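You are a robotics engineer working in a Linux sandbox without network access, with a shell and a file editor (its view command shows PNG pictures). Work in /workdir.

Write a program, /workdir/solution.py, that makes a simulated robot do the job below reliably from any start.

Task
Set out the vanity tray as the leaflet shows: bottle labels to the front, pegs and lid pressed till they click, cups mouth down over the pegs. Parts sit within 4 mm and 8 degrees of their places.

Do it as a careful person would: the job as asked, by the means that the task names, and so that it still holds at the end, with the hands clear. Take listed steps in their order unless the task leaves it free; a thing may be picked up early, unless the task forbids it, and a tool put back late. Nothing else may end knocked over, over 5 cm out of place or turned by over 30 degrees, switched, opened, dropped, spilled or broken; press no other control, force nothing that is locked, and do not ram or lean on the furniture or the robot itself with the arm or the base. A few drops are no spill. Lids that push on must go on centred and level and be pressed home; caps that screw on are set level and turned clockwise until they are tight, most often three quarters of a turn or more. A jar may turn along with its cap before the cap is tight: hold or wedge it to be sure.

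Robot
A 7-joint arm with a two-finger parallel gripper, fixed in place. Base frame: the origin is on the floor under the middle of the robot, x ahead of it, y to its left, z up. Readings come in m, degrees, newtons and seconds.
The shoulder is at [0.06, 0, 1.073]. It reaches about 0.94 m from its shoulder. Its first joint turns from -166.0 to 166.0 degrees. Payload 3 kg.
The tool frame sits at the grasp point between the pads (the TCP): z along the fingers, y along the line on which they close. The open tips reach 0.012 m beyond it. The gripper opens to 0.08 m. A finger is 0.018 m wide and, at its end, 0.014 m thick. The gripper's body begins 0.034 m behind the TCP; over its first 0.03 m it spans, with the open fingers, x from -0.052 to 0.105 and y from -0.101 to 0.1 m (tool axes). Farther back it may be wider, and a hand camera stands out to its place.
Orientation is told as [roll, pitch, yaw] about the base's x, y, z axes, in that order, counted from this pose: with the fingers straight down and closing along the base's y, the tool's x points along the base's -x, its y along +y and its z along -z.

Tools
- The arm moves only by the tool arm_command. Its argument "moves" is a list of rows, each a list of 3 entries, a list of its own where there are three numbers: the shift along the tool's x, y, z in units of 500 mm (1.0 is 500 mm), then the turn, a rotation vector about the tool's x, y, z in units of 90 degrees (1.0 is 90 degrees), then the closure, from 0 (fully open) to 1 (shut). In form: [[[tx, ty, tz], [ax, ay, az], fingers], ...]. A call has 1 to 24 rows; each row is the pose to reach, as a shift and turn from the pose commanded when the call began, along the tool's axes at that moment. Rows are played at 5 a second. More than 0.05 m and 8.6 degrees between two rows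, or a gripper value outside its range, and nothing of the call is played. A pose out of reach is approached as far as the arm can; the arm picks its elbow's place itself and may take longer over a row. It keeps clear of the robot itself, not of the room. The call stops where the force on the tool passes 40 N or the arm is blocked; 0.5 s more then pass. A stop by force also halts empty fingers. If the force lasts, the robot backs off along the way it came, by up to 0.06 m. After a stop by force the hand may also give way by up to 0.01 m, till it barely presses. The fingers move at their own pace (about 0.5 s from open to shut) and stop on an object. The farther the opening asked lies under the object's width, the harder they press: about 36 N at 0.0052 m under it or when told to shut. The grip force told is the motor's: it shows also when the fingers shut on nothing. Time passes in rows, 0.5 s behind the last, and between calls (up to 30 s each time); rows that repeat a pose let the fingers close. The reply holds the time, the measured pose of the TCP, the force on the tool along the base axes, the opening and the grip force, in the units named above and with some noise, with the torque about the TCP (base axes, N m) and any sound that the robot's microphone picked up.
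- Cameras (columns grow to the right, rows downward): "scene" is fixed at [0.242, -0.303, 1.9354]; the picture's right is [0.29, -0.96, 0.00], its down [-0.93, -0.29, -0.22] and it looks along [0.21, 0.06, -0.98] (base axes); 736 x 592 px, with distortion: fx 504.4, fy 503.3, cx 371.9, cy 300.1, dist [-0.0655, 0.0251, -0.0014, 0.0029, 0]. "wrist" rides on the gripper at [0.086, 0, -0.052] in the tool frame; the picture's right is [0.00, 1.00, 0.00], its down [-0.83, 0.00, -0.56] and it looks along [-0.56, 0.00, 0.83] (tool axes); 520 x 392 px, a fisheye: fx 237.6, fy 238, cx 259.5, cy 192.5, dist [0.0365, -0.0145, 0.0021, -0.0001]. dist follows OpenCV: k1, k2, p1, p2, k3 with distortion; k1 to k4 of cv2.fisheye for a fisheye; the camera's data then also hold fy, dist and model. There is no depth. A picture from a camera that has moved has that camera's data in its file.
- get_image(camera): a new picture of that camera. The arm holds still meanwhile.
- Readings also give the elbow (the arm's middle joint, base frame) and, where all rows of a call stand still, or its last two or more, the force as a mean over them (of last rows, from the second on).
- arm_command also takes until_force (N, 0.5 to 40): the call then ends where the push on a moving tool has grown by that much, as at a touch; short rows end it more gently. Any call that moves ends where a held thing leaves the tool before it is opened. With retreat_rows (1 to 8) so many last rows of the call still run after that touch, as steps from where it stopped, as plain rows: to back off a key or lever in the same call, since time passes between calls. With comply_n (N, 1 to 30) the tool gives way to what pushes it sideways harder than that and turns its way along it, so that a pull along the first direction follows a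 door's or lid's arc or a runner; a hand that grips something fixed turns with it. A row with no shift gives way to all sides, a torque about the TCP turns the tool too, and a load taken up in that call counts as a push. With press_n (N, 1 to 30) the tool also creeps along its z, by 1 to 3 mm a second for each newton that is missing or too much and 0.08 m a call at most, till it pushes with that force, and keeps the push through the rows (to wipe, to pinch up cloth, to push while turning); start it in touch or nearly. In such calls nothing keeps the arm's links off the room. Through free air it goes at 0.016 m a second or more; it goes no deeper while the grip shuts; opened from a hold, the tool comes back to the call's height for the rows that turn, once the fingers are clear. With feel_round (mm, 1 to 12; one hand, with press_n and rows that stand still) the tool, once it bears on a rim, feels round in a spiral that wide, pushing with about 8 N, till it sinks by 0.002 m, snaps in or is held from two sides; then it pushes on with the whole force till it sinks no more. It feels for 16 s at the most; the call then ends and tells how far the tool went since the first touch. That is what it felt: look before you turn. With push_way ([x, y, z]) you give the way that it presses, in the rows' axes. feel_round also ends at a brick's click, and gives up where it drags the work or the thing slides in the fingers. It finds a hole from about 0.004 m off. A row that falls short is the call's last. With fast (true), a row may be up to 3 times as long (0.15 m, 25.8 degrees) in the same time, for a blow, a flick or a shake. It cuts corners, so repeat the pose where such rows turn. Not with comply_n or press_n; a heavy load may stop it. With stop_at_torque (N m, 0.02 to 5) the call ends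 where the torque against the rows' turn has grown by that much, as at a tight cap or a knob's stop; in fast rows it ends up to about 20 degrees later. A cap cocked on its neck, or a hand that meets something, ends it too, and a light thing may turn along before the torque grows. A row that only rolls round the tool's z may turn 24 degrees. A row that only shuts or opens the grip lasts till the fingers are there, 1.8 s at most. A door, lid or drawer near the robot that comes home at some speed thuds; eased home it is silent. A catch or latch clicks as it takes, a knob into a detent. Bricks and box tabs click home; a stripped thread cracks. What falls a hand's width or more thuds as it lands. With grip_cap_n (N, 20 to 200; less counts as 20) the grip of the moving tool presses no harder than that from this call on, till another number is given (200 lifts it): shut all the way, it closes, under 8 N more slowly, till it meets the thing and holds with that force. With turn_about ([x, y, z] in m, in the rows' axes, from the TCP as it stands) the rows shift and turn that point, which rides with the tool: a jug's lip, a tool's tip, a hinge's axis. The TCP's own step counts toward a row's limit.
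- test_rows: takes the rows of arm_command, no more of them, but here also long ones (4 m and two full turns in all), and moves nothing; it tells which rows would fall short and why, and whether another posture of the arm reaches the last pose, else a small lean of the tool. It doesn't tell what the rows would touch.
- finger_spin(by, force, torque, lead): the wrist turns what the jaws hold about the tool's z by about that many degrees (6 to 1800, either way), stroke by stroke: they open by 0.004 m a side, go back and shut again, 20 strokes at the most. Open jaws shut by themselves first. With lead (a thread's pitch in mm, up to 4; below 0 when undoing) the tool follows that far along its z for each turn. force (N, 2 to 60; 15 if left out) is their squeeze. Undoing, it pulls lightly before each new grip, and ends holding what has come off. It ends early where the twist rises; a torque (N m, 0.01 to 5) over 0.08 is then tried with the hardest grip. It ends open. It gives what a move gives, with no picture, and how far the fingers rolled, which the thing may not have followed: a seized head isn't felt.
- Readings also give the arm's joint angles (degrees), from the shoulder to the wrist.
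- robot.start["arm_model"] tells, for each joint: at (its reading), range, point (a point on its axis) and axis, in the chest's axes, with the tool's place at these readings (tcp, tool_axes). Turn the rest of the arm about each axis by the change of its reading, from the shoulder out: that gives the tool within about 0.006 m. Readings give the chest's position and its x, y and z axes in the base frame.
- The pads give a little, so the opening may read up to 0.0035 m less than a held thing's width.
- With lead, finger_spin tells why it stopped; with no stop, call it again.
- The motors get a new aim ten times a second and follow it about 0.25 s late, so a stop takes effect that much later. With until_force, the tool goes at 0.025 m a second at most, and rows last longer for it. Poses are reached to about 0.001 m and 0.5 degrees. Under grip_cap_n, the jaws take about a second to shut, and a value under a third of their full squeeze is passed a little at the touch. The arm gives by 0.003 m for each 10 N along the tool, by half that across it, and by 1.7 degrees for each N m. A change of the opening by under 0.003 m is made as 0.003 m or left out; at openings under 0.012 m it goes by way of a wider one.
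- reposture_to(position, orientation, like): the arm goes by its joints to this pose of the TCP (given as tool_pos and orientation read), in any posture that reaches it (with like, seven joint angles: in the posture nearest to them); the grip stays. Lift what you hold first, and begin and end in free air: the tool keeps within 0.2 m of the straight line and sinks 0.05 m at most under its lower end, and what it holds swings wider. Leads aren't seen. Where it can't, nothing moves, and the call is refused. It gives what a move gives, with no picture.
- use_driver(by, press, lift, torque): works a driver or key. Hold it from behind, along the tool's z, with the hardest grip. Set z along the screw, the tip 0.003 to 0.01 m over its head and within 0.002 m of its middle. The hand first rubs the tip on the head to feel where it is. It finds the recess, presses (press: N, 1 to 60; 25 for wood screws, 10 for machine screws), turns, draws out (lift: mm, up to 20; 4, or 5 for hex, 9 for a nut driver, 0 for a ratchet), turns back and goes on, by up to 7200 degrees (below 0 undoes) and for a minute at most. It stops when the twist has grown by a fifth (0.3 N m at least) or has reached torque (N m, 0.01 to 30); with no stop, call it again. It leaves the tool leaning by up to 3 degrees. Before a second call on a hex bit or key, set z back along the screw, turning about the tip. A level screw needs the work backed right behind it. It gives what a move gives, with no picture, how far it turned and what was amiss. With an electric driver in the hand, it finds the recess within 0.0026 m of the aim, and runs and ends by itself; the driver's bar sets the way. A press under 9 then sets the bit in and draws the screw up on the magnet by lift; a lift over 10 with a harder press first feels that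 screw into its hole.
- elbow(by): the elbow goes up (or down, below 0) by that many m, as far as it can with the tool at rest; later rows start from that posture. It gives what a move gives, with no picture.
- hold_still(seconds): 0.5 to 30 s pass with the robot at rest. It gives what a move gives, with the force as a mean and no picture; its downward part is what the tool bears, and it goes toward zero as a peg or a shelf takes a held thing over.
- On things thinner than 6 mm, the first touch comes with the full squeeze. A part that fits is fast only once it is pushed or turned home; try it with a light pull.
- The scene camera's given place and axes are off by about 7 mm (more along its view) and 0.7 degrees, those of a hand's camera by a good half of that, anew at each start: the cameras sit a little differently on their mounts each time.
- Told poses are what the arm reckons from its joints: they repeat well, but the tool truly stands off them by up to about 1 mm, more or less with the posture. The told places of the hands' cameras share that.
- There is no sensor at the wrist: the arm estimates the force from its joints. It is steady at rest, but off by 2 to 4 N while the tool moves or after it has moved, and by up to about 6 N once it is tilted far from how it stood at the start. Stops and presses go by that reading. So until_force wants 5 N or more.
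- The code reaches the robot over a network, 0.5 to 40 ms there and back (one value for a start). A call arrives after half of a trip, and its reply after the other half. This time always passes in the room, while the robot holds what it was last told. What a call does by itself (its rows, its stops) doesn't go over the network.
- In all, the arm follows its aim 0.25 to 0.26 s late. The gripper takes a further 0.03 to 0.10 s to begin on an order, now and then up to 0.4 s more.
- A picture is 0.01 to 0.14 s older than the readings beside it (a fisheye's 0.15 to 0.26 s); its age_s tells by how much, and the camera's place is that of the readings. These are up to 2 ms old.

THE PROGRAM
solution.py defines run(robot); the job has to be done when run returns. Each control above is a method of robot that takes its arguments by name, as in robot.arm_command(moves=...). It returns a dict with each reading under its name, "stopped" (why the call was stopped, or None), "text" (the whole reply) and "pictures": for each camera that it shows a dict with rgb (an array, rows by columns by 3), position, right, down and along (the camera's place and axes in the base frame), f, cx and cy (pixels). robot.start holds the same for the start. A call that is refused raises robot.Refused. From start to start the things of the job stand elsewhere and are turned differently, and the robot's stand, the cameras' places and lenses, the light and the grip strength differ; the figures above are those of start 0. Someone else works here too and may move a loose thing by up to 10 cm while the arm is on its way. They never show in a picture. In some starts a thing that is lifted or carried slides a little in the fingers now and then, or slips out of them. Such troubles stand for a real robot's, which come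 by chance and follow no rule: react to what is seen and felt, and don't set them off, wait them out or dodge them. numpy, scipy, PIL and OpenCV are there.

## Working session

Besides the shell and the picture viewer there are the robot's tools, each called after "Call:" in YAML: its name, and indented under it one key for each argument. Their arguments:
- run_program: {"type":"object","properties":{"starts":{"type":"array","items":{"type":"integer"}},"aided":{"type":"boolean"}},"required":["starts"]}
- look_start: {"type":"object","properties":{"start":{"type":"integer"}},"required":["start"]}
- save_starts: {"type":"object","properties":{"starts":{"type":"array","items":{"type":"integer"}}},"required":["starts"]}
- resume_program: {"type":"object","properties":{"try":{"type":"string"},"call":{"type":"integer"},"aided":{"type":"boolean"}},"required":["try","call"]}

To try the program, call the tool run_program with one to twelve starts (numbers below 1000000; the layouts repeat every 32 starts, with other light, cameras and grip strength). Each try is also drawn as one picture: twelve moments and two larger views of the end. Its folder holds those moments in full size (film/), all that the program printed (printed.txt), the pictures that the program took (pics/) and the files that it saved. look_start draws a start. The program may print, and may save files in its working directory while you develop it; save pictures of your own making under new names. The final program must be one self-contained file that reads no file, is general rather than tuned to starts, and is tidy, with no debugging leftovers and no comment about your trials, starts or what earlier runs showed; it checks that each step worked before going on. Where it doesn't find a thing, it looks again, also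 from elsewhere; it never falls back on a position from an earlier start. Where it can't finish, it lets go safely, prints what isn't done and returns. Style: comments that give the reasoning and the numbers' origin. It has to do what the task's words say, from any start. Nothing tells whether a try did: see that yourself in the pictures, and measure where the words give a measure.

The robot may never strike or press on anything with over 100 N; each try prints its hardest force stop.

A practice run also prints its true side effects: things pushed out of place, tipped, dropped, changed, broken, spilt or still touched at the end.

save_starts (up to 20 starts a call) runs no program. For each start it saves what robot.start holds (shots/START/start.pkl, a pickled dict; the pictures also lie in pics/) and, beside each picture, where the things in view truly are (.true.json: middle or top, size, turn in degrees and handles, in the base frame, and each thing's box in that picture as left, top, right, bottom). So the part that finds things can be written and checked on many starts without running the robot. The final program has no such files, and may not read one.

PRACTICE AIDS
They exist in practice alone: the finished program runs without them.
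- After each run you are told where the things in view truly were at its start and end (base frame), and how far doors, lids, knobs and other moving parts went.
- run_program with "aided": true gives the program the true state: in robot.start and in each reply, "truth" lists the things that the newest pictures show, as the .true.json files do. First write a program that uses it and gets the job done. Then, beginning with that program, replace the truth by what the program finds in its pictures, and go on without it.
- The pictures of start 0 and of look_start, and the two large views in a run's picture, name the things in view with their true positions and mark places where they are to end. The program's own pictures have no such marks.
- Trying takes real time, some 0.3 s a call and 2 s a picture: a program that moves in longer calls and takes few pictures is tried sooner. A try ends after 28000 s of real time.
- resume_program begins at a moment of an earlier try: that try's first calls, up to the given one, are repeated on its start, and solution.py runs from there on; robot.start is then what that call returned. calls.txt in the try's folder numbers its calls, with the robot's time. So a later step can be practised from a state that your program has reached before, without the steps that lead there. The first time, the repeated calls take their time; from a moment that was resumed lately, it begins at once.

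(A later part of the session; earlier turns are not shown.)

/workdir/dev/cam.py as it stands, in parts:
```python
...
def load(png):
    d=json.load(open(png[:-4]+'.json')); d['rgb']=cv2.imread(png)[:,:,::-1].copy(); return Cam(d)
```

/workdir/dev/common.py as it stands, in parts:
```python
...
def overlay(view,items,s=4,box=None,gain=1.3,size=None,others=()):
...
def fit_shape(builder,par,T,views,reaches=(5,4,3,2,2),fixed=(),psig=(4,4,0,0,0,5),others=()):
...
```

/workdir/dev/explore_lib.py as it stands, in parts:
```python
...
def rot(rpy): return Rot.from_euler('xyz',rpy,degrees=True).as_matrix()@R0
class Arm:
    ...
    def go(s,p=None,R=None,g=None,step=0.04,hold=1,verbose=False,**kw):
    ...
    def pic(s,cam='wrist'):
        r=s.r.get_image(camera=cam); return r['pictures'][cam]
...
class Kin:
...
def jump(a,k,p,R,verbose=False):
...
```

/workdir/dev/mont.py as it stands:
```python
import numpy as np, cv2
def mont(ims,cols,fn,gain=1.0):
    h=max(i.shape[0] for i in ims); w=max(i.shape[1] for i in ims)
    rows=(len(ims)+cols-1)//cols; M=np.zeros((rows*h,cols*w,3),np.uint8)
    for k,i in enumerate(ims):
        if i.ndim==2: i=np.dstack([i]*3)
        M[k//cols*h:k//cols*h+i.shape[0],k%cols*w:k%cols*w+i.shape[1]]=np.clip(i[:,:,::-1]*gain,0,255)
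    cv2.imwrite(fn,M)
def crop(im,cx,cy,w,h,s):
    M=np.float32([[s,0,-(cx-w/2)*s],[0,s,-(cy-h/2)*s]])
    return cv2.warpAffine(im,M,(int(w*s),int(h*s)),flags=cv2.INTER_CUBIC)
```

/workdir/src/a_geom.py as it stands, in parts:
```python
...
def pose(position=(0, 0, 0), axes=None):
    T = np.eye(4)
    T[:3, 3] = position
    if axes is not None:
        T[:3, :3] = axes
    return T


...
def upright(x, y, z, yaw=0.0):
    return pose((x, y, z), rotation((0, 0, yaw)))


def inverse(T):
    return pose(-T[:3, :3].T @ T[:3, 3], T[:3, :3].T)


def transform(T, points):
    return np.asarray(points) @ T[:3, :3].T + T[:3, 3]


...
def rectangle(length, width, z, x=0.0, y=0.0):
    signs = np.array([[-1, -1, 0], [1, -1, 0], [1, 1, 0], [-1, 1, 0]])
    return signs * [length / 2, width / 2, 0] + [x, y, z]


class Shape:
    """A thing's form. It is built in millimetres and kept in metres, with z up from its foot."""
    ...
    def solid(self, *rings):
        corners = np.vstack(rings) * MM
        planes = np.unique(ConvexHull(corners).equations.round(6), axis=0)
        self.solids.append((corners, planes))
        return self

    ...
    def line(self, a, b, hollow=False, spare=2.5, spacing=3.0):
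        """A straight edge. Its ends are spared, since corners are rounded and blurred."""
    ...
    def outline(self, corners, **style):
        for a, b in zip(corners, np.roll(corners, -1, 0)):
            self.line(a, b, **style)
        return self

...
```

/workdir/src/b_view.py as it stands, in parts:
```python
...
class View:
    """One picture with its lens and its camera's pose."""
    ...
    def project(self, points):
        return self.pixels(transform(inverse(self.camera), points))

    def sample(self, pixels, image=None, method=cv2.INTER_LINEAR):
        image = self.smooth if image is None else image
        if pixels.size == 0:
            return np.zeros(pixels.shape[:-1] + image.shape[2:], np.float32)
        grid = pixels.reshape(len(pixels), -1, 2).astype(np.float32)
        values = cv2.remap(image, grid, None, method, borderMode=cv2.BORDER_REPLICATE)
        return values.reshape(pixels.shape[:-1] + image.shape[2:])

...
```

View /workdir/tmp/a.png

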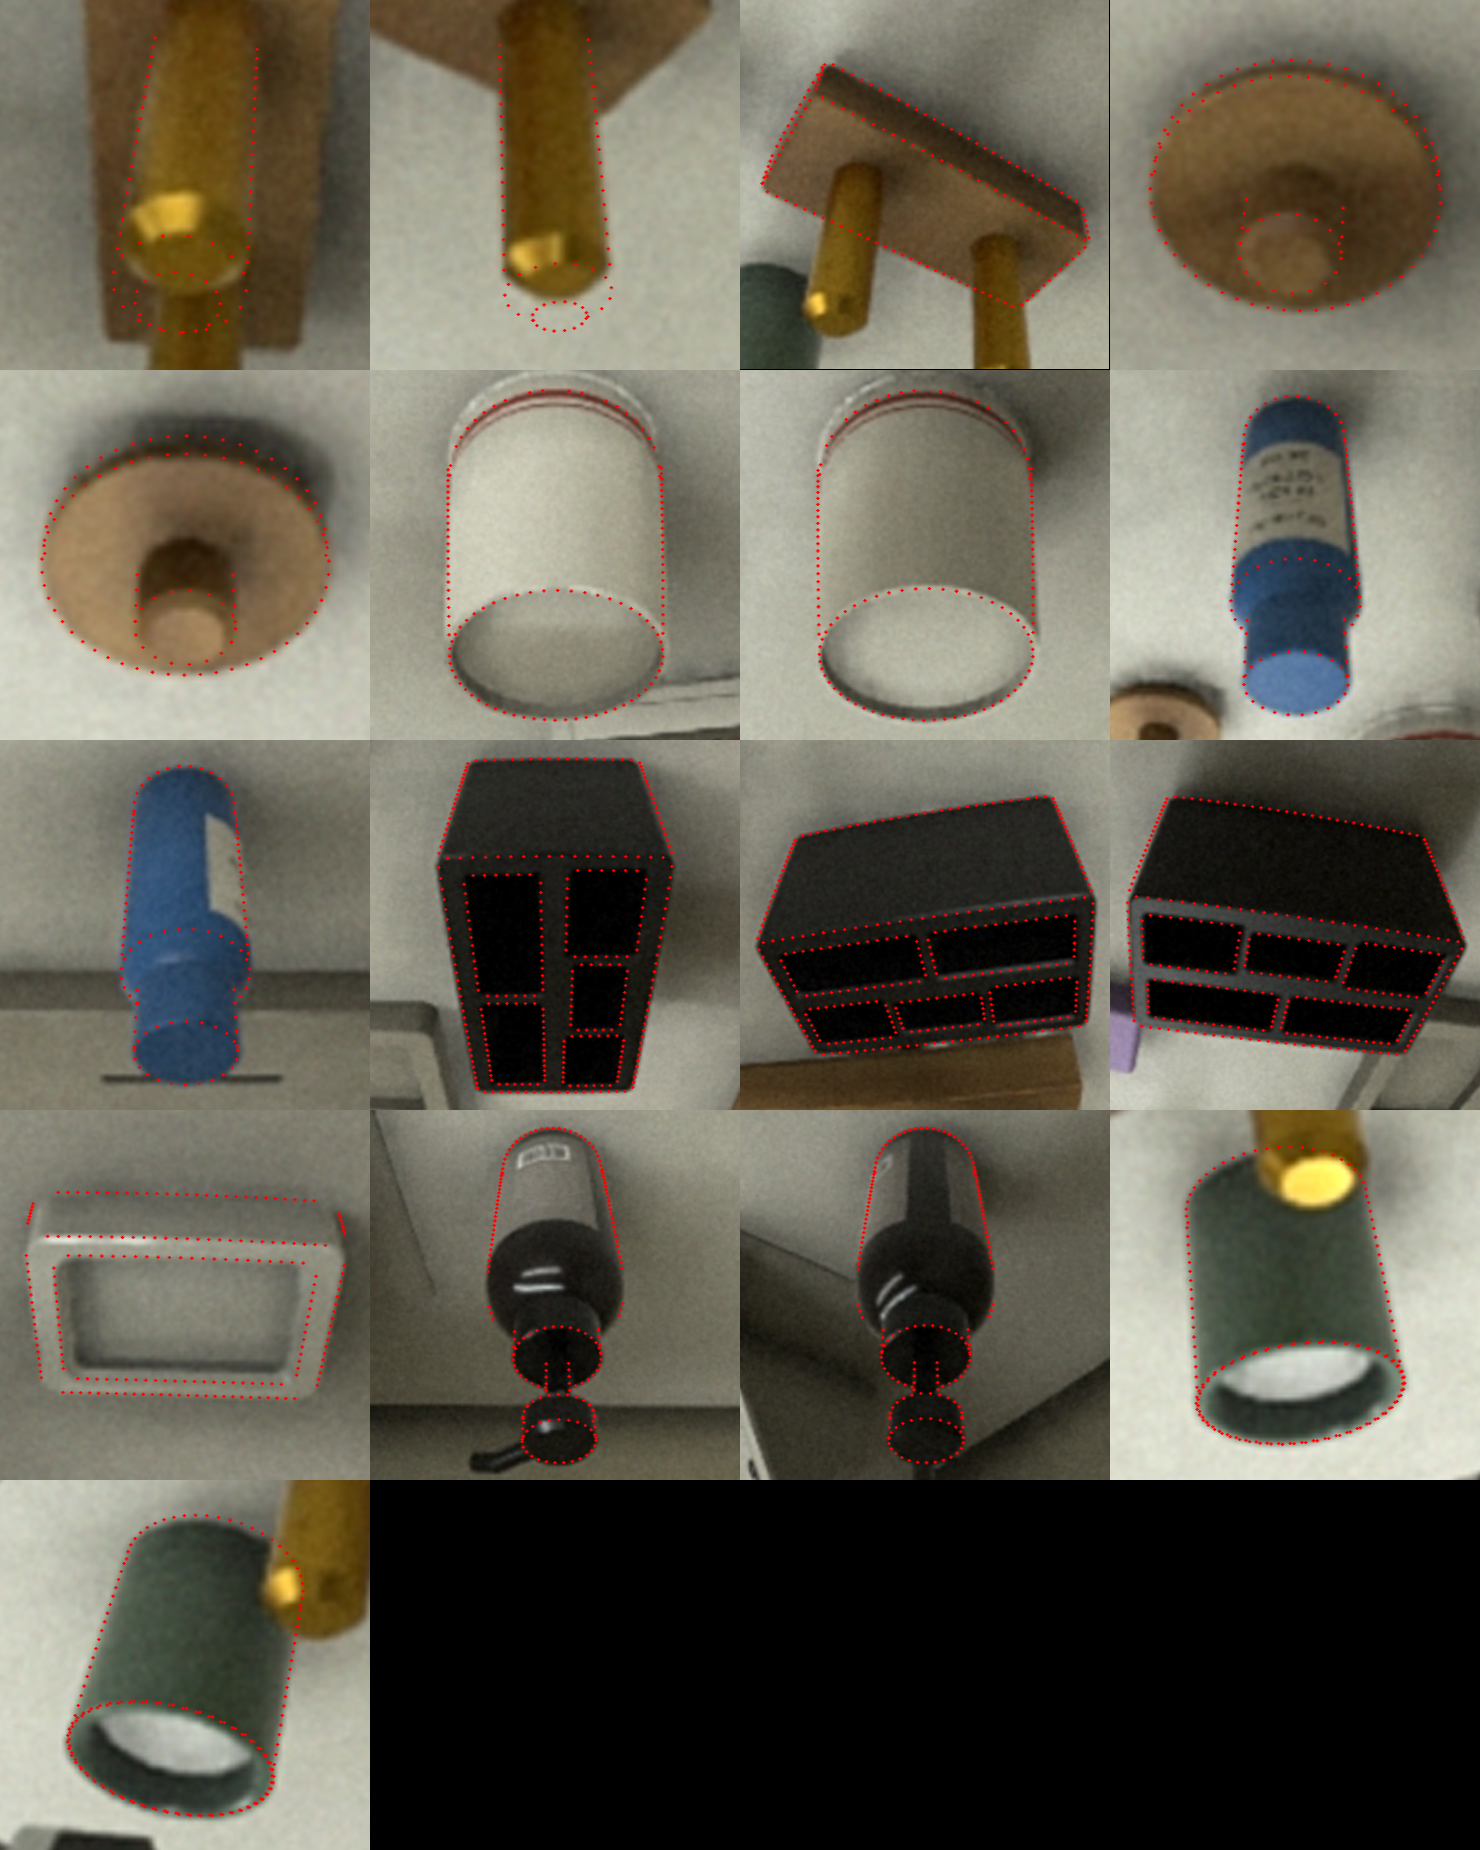

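```bash
cd /workdir; cat dev/explore_lib.py > solution.py; cat >> solution.py <<'EOF'
def run(robot):
    a=Arm(robot); k=Kin(robot.start); log=[]
    def sync(): a.p=np.array(a.last['tool_pos']); a.R=rot(a.last['orientation'])
    def names(r): return [(t['name'],t['centre'],t['size'],t['foot_top_z']) for t in r['truth'] if any(w in t['name'] for w in('peg','lid','jar','tray','rack','leaf','stand','block','hold'))],len(r['truth'])
    jump(a,k,[0.5,-0.25,1.08],rot([0,0,0]))
    for roll in (0,90,-90):
        R=rot([0,-90,0])@Rot.from_euler('z',roll,degrees=True).as_matrix()
        if roll==0:
            a.go([0.55,-0.28,1.5],rot([0,-60,0])); sync()
        a.go([0.48,-0.28,1.58],R,hold=2); sync()
        r=robot.get_image(camera='scene'); log.append(('hand',r['pictures']['scene'],dict(a.last))); print(names(r))
        if roll==90: a.go(R=rot([0,-90,0])); sync()
    r=robot.get_image(camera='wrist'); print(names(r))
    a.go(R=rot([0,-90,0])); sync(); a.go([0.55,-0.28,1.4],rot([0,-40,0])); sync()
    jump(a,k,[0.5,-0.25,1.08],rot([0,0,0]))
    jump(a,k,[0.47,-0.62,0.95],rot([0,0,-90]))
    r=robot.get_image(camera='wrist'); print(names(r)); log.append(('jar',r['pictures']['wrist'],dict(a.last)))
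    r=robot.get_image(camera='scene'); print(names(r))
    jump(a,k,[0.5,-0.25,1.08],rot([0,0,0]))
    for g in (0,0.4,0.7,1.0):
        a.go(g=g,hold=4); log.append(('fingers',a.pic(),dict(a.last)))
    jump(a,k,[0.49,0.16,1.0],rot([0,0,0]))
    for d in (0.062,0.05,0.042,0.034,0.026):
        a.go([0.534-d,0.161,0.93]); sync()
        for i in range(3):
            r=a.go(a.p+[0,0,-0.04],step=0.002,hold=0,until_force=5)
            if r['stopped']: break
        print('PROBE',d,r['tool_pos'],round(0.935-r['tool_pos'][2],4),r['stopped'])
        sync(); a.go([0.534-d,0.161,0.95]); sync()
    a.go([0.45,0.1,1.02]); sync()
    if jump(a,k,[0.39,0.21,1.02],rot([0,-15,-85])):
        a.go([0.39,0.19,0.89],hold=2,g=0); log.append(('sign',a.pic(),dict(a.last)))
    pickle.dump(log,open('log.pkl','wb'))
EOF
```

```text
(no output)
```

Call:
run_program:
  starts: [0]
  aided: true

```text
start 0: the program ran to its end; ended at 87 s after 48 calls; force stops 0; side effects: none; picture: runs/006_start0/film.png
truly, at the start (base frame, m): hand wash dispenser middle [0.822, -0.07, 0.835], turned 38.0 degrees; amenity caddy middle [0.399, 0.023, 0.771], turned 1.0 degrees; shower cap carton middle [0.369, 0.271, 0.79], turned -90.0 degrees; cotton bud carton middle [0.351, -0.246, 0.79], turned 107.0 degrees; teal dental kit middle [0.62, 0.16, 0.84], turned 0.0 degrees; comb carton middle [0.58, 0.16, 0.82], turned 0.0 degrees; orange dental kit middle [0.546, 0.16, 0.84], turned 0.0 degrees; welcome sign middle [0.383, 0.159, 0.785], turned 0.0 degrees; rinse cup middle [0.461, -0.554, 0.782], turned 105.0 degrees; rinse cup middle [0.647, -0.588, 0.782], turned -101.0 degrees; shampoo miniature middle [0.414, -0.238, 0.781], turned -107.0 degrees; conditioner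 miniature middle [0.308, -0.427, 0.781], turned 100.0 degrees; shower gel miniature middle [0.427, -0.67, 0.781], turned 20.0 degrees; body lotion miniature middle [0.403, -0.399, 0.781], turned -169.0 degrees; china soap dish middle [0.56, 0.312, 0.751], turned -91.0 degrees; lavender soap middle [0.324, -0.078, 0.75], turned 82.0 degrees
truly, at the end (base frame, m): hand wash dispenser middle [0.822, -0.07, 0.835], turned 38.0 degrees; amenity caddy middle [0.399, 0.023, 0.771], turned 1.0 degrees; shower cap carton middle [0.369, 0.271, 0.79], turned -90.0 degrees; cotton bud carton middle [0.351, -0.246, 0.79], turned 107.0 degrees; teal dental kit middle [0.62, 0.16, 0.84], turned 0.0 degrees; comb carton middle [0.58, 0.16, 0.82], turned 0.0 degrees; orange dental kit middle [0.546, 0.16, 0.84], turned 0.0 degrees; welcome sign middle [0.383, 0.159, 0.785], turned 0.0 degrees; rinse cup middle [0.461, -0.554, 0.782], turned 105.0 degrees; rinse cup middle [0.647, -0.588, 0.782], turned -101.0 degrees; shampoo miniature middle [0.414, -0.238, 0.781], turned -107.0 degrees; conditioner miniature middle [0.308, -0.427, 0.781], turned 100.0 degrees; shower gel miniature middle [0.427, -0.67, 0.781], turned 20.0 degrees; body lotion miniature middle [0.403, -0.399, 0.781], turned -169.0 degrees; china soap dish middle [0.56, 0.312, 0.751], turned -91.0 degrees; lavender soap middle [0.324, -0.078, 0.75], turned 82.0 degrees
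d pose now lies on the row's line, as far along as the tool got
PROBE 0.042 [0.4926, 0.1609, 0.8896] 0.0454 stopped in row 3: the force on the tool changed by as much as was asked; the commanded pose now lies on the row's line, as far along as the tool got
err [-0.1 -0.2 -0.1] [-0.1  0.  -0. ] [17.4, -4.1, 3.1, 143.5, 0.2, 40.5, 20.4] 69.9 []
err [ 0.5 -0.2 -0.1] [0. 0. 0.] [17.2, -0.5, 2.9, 142.7, -0.1, 37.6, 20.3] 70.9 []
err [-0.6  0.7 -0.1] [ 0.   0.1 -0. ] [17.1, 4.9, 3.0, 143.6, -0.7, 31.4, 20.8] 75.6 []
clock: 76.7
tool_pos: [0.4998, 0.1615, 0.8894]
orientation: [-0.1, -0.2, -0.1]
ft_force: [-0.7, -2.2, 0.0]
moment: [0.22, 0.14, 0.0]
width: 0.0
gripper_force: 28.1
joint angles: [17.1, 4.9, 3.0, 143.6, -0.7, 31.3, 20.8]
elbow: [0.163, 0.036, 1.381]
joints allow a turn about the tool's z of: [100.0, -230.0]
chest position: [-0.0, -0.0001, 1.0729]
chest axes: [[1.0, 0.0, 0.0001], [0.0, 1.0, 0.0], [-0.0001, 0.0, 1.0]]
stopped in row 3: the force on the tool changed by as much as was asked; the commanded pose now lies on the row's line, as far along as the tool got
PROBE 0.034 [0.4998, 0.1615, 0.8894] 0.0456 stopped in row 3: the force on the tool changed by as much as was asked; the commanded pose now lies on the row's line, as far along as the tool got
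err [ 0.   0.  -0.1] [0. 0. 0.] [17.0, -3.0, 3.2, 142.1, 0.1, 40.7, 20.1] 77.8 []
err [-0.3 -0.4 -0.1] [ 0.   0.1 -0. ] [16.7, 0.6, 3.0, 141.4, -0.2, 37.9, 20.0] 78.8 []
err [0.6 0.6 0.5] [-0.  -0.1  0. ] [16.7, 5.8, 3.0, 142.1, -0.8, 31.9, 20.5] 83.5 []
clock: 84.6
tool_pos: [0.5086, 0.1612, 0.8898]
orientation: [-0.1, -0.2, -0.1]
ft_force: [0.2, -1.7, 0.3]
moment: [0.01, 0.11, 0.02]
width: 0.0
gripper_force: 27.9
joint angles: [16.7, 6.0, 3.0, 142.1, -0.8, 31.8, 20.5]
elbow: [0.1689, 0.0369, 1.3788]
joints allow a turn about the tool's z of: [100.0, -230.0]
chest position: [0.0001, -0.0001, 1.0729]
chest axes: [[1.0, 0.0, 0.0], [0.0, 1.0, 0.0], [0.0, 0.0, 1.0]]
stopped in row 3: the force on the tool changed by as much as was asked; the commanded pose now lies on the row's line, as far along as the tool got
PROBE 0.026 [0.5086, 0.1612, 0.8898] 0.0452 stopped in row 3: the force on the tool changed by as much as was asked; the commanded pose now lies on the row's line, as far along as the tool got
err [-0.4 -0.9 -0.3] [ 0.1 -0.   0. ] [16.5, -1.9, 3.2, 140.8, 0.0, 41.0, 19.8] 85.7 []
err [ 1.  -0.2 -0.2] [0. 0. 0.] [14.1, -21.5, 0.2, 149.4, 0.0, 51.9, 14.4] 87.0 []
no ik [0.39, 0.21, 1.02] [0.06777501]
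```

```bash
cd /workdir; d=$(ls -d runs/*start0 | tail -1); grep -v "^err\|^chest\|^elbow\|^joint" $d/printed.txt | cut -c1-600 | head -60; python3 -c "
exec(open('/workdir/dev/common.py').read())
L=pickle.load(open('$d/log.pkl','rb'))
ims=[]
for n,p,r in L:
    if n=='hand':
        v=View(p); T=pose(r['tool_pos'],Rotation.from_euler('xyz',r['orientation'],degrees=True).as_matrix()@np.diag([-1.,1,-1]))
        loc=transform(inverse(T),v.eye); ax=0 if abs(loc[1])>abs(loc[0]) else 1
        A,Z=np.meshgrid(np.arange(-130,130,.5),np.arange(-290,30,.5)); P=np.zeros(A.shape+(3,)); P[...,ax]=A; P[...,2]=Z
        im=np.clip(v.sample(v.project(transform(T,P*MM))[0],v.rgb)*1.0,0,255).astype(np.uint8)
        for x in range(-120,130,20): cv2.line(im,((x+130)*2,625),((x+130)*2,640),(255,0,0)); cv2.putText(im,str(x),((x+130)*2-12,620),0,0.35,(255,0,0))
        for z in range(-280,30,20): cv2.line(im,(0,(z+290)*2),(12,(z+290)*2),(255,0,0)); cv2.putText(im,str(z),(14,(z+290)*2+4),0,0.35,(255,0,0))
        print(loc,ax); ims.append(im)
ims+= [p['rgb'] for n,p,r in L if n in('sign','jar')]+[p['rgb'] for n,p,r in L if n=='fingers'][2:3]
mont(ims,3,'tmp/a.png')
"
```

```text
jump [-30.  -7.   0. 126.   0.  62. -30.] [-30.1, -7.4, 0.6, 125.8, 0.0, 61.6, -29.5] [ 0.5  0.9 -0.6] 2.2 None
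([], 16)
([], 16)
([], 16)
([('cotton pad jar', [0.49, -0.753, 0.768], [0.048, 0.048, 0.055], [0.74, 0.795]), ('cup peg', [0.492, -0.664, 0.785], [0.016, 0.016, 0.061], [0.754, 0.815]), ('cup peg', [0.542, -0.667, 0.785], [0.016, 0.016, 0.061], [0.754, 0.815]), ('wooden jar lid', [0.353, -0.524, 0.753], [0.048, 0.048, 0.026], [0.74, 0.766])], 14)
jump [-30.  -7.   0. 126.   0.  62. -30.] [-26.2, -7.5, -3.3, 125.9, -0.5, 61.3, -29.2] [ 0.2 -0.3  0. ] 23.5 None
jump [-57.  42.   0.  74.   0.  64.  33.] [-55.3, 42.5, -1.8, 73.3, 1.3, 64.3, 32.8] [0.2 0.1 0. ] 25.8 None
([('cotton pad jar', [0.49, -0.753, 0.768], [0.048, 0.048, 0.055], [0.74, 0.795]), ('cup peg', [0.492, -0.664, 0.785], [0.016, 0.016, 0.061], [0.754, 0.815]), ('cup peg', [0.542, -0.667, 0.785], [0.016, 0.016, 0.061], [0.754, 0.815]), ('wooden jar lid', [0.353, -0.524, 0.753], [0.048, 0.048, 0.026], [0.74, 0.766]), ('peg block', [0.517, -0.665, 0.75], [0.1, 0.04, 0.02], [0.74, 0.76]), ('vanity tray', [0.555, -0.25, 0.75], [0.44, 0.18, 0.02], [0.74, 0.76])], 16)
([('cotton pad jar', [0.49, -0.753, 0.768], [0.048, 0.048, 0.055], [0.74, 0.795])], 16)
jump [-30.  -7.   0. 126.   0.  62. -30.] [-32.9, -7.6, 3.1, 126.0, 0.5, 61.4, -30.0] [-0.3  0.2  0. ] 28.2 None
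jump [ 20. -10.   0. 141.   0.  49.  20.] [19.0, -9.8, 1.5, 141.2, 0.1, 48.5, 20.5] [-0.2  0.6 -0.4] 37.2 None
PROBE 0.062 [0.4721, 0.1616, 0.8096] 0.1254 None
clock: 61.0
tool_pos: [0.4845, 0.1615, 0.8893]
orientation: [0.0, -0.3, -0.1]
ft_force: [-1.1, 0.1, 0.2]
moment: [0.0, -0.01, 0.06]
width: 0.0
gripper_force: 27.7
stopped in row 4: the force on the tool changed by as much as was asked; the commanded pose now lies on the row's line, as far along as the tool got
PROBE 0.05 [0.4845, 0.1615, 0.8893] 0.0457 stopped in row 4: the force on the tool changed by as much as was asked; the commanded pose now lies on the row's line, as far along as the tool got
clock: 68.8
tool_pos: [0.4926, 0.1609, 0.8896]
orientation: [0.0, -0.2, -0.1]
ft_force: [0.4, -1.0, 2.0]
moment: [-0.06, 0.12, 0.03]
width: 0.0
gripper_force: 28.0
stopped in row 3: the force on the tool changed by as much as was asked; the commanded pose now lies on the row's line, as far along as the tool got
PROBE 0.042 [0.4926, 0.1609, 0.8896] 0.0454 stopped in row 3: the force on the tool changed by as much as was asked; the commanded pose now lies on the row's line, as far along as the tool got
clock: 76.7
tool_pos: [0.4998, 0.1615, 0.8894]
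orientation: [-0.1, -0.2, -0.1]
ft_force: [-0.7, -2.2, 0.0]
moment: [0.22, 0.14, 0.0]
width: 0.0
gripper_force: 28.1
stopped in row 3: the force on the tool changed by as much as was asked; the commanded pose now lies on the row's line, as far along as the tool got
PROBE 0.034 [0.4998, 0.1615, 0.8894] 0.0456 stopped in row 3: the force on the tool changed by as much as was asked; the commanded pose now lies on the row's line, as far along as the tool got
clock: 84.6
tool_pos: [0.5086, 0.1612, 0.8898]
orientation: [-0.1, -0.2, -0.1]
ft_force: [0.2, -1.7, 0.3]
moment: [0.01, 0.11, 0.02]
width: 0.0
gripper_force: 27.9
stopped in row 3: the force on the tool changed by as much as was asked; the commanded pose now lies on the row's line, as far along as the tool got
PROBE 0.026 [0.5086, 0.1612, 0.8898] 0.0452 stopped in row 3: the force on the tool changed by as much as was asked; the commanded pose now lies on the row's line, as far along as the tool got
no ik [0.39, 0.21, 1.02] [0.06777501]
[-0.3578 -0.024  -0.235 ] 1
[-0.0251  0.3545 -0.2391] 0
[ 0.02   -0.3562 -0.2368] 0
```

View /workdir/tmp/a.png

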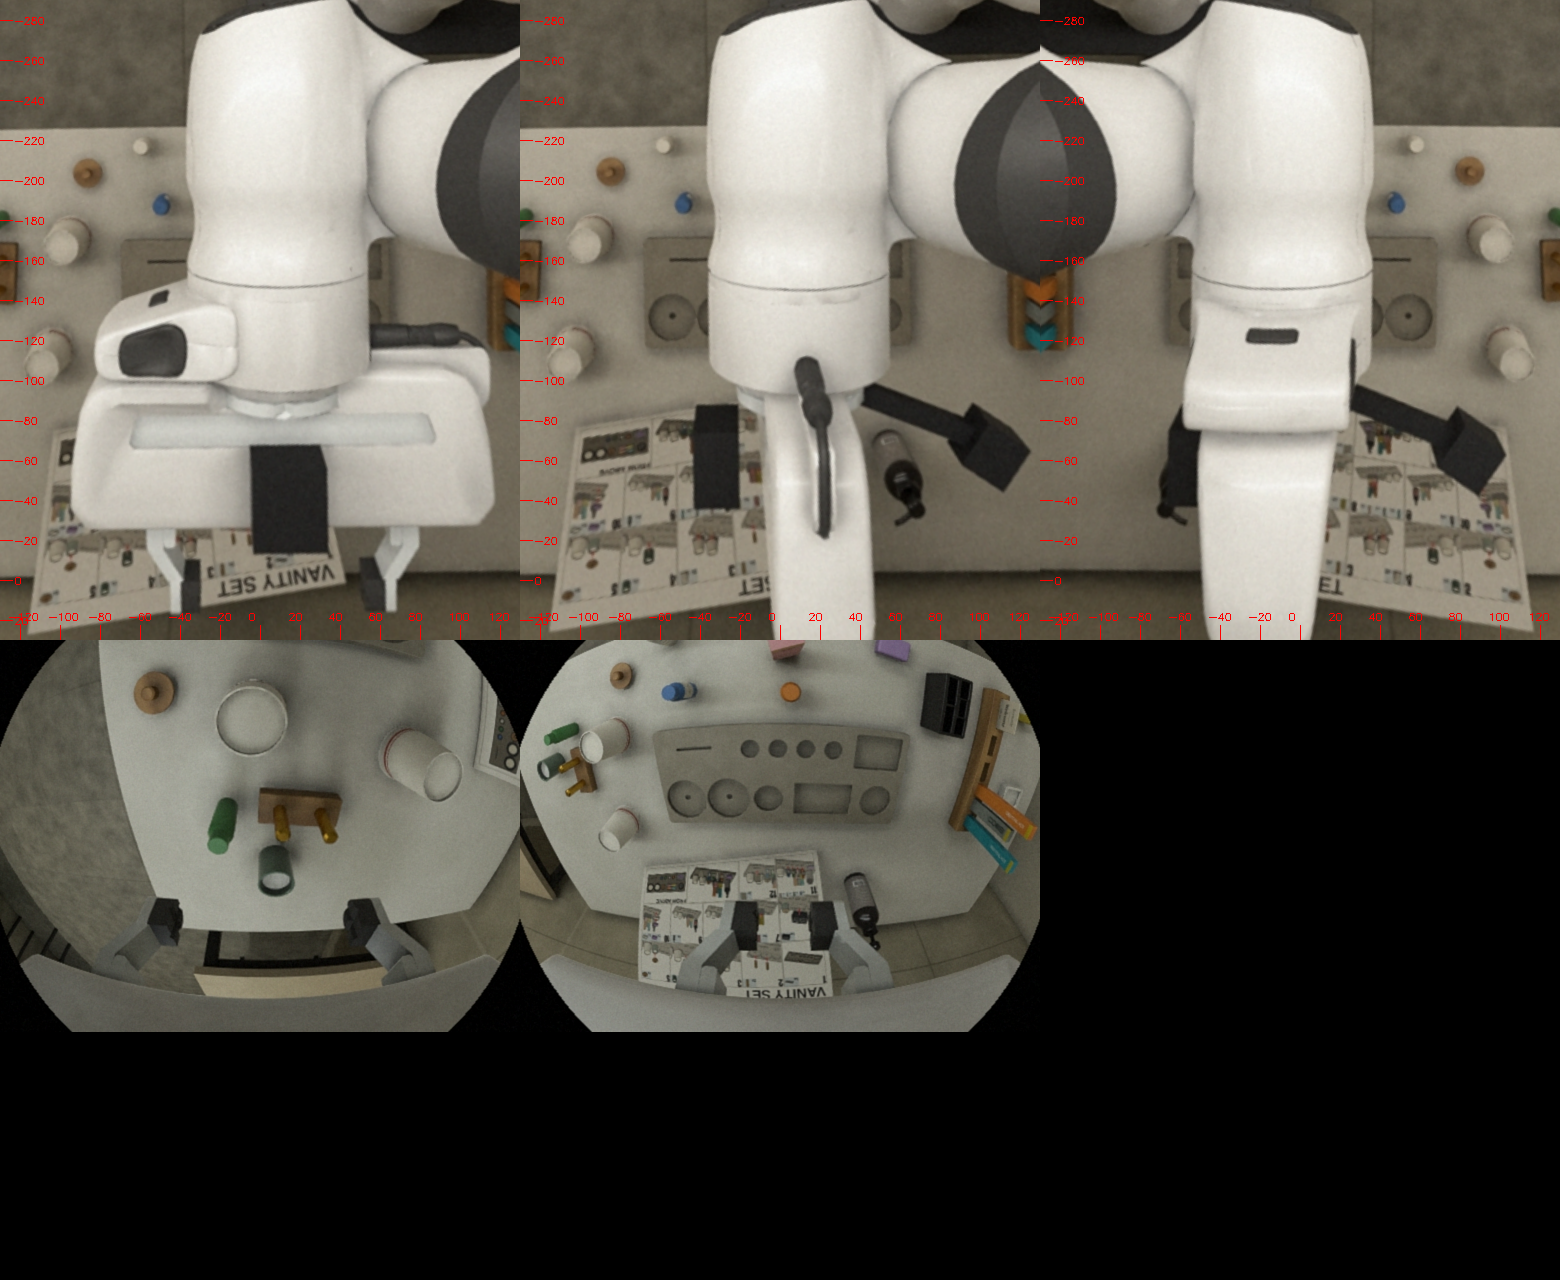

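```bash
cd /workdir
cat > dev/t4.py <<'EOF'
exec(open('/workdir/dev/common.py').read())
L=pickle.load(open('runs/005_start0/log.pkl','rb')); D,TT=pickle.load(open('tmp/cal0.pkl','rb'))
V={k:[View(p) for p,_ in L[k]] for k in L}
import cam
def lv(f):
    d=json.load(open(f[:-4]+'.json')); d['rgb']=cv2.imread(f)[:,:,::-1].copy(); return View(d)
V['x']=[lv(f'runs/004_start0/pics/{n:03d}_wrist.png') for n in (2,5,29,31,34,41,43)]
for k in V:
    for v in V[k]: v.camera=v.told@D
ims=[]
def go(name,b,par,T,views,show=2,**kw):
    print(name); par,T=fit_shape(b,par,T,views,**kw)
    for v in views[:show]: ims.append(overlay(v,[(b(**par),T)],size=500))
    return T
def rack(l,w,h,x1,x2,a,b):
    s=Shape().box(l,w,h,spare=5)
    for x in (x1,x2): s.outline(rectangle(a,b,h,x,0),hollow=True)
    return s
go('rack',rack,dict(l=318,w=46,h=30,x1=-40,x2=12,a=43,b=19),upright(0.491,0.161,0.74),[V['x'][5],V['x'][3],V['x'][6]]+V['sign']+V['kits']+V['caddy'][1:2],reaches=(10,8,6,4,3,2,2),show=2)
def leaf(w,d,h,z):
    c=np.array([[-w/2,0,z],[w/2,0,z],[w/2,d,h],[-w/2,d,h]])
    return Shape().solid(c,c+[0,2,-1]).outline(c)
go('leaf',leaf,dict(w=420,d=165,h=245,z=4),upright(0.752,-0.369,0.74,-80*DEG),[V['x'][1],V['x'][0],V['x'][2],V['x'][4]]+V['tray'][:3]+V['tray'][5:6],reaches=(12,10,8,6,4,3,2,2),show=3,psig=(10,10,0,0,0,5))
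def box(l,w,h): return Shape().box(l,w,h,spare=5)
go('soap',box,dict(l=54,w=34,h=20),upright(0.325,-0.077,0.74,82*DEG),V['caddy'][2:]+V['pink']+V['x'][5:6],show=1)
mont(ims,3,'tmp/a.png')
EOF
python3 dev/t4.py; python3 - <<'EOF'
import json,numpy as np
for i in range(22):
    t={x['name']:x for x in json.load(open(f'/workdir/shots/{i}/pics/000_scene.true.json'))['things']}
    o=np.array(t['orange dental kit']['centre'][:2]); print([round(1000*np.linalg.norm(np.array(t[k]['centre'][:2])-o)) for k in ('teal dental kit','comb carton','welcome sign')],end=' ')
EOF
```

```text
rack
  pos [0.496  0.1608 0.74  ] 0.1 l=309.2(0.2) w=48.9(0.2) h=35.3(0.1) x1=-44.8(0.2) x2=11.9(0.2) a=41.5(0.3) b=17.5(0.2) support 0.79
leaf
  pos [ 0.7562 -0.3818  0.74  ] -79.5 w=421.5(0.8) d=142.9(1.0) h=244.3(0.4) z=8.4(0.5) support 0.47
soap
  pos [ 0.3254 -0.0759  0.74  ] 81.5 l=50.1(0.5) w=34.0(0.3) h=20.1(0.3) support 0.82
[74, 34, 163] [74, 34, 163] [74, 34, 163] [74, 34, 163] [74, 34, 163] [74, 35, 163] [74, 34, 163] [74, 35, 163] [74, 34, 163] [75, 34, 163] [75, 35, 163] [74, 34, 163] [74, 33, 164] [74, 34, 163] [74, 34, 163] [74, 34, 163] [74, 34, 163] [74, 34, 163] [74, 34, 163] [74, 34, 163] [74, 34, 163] [74, 34, 163] 
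```

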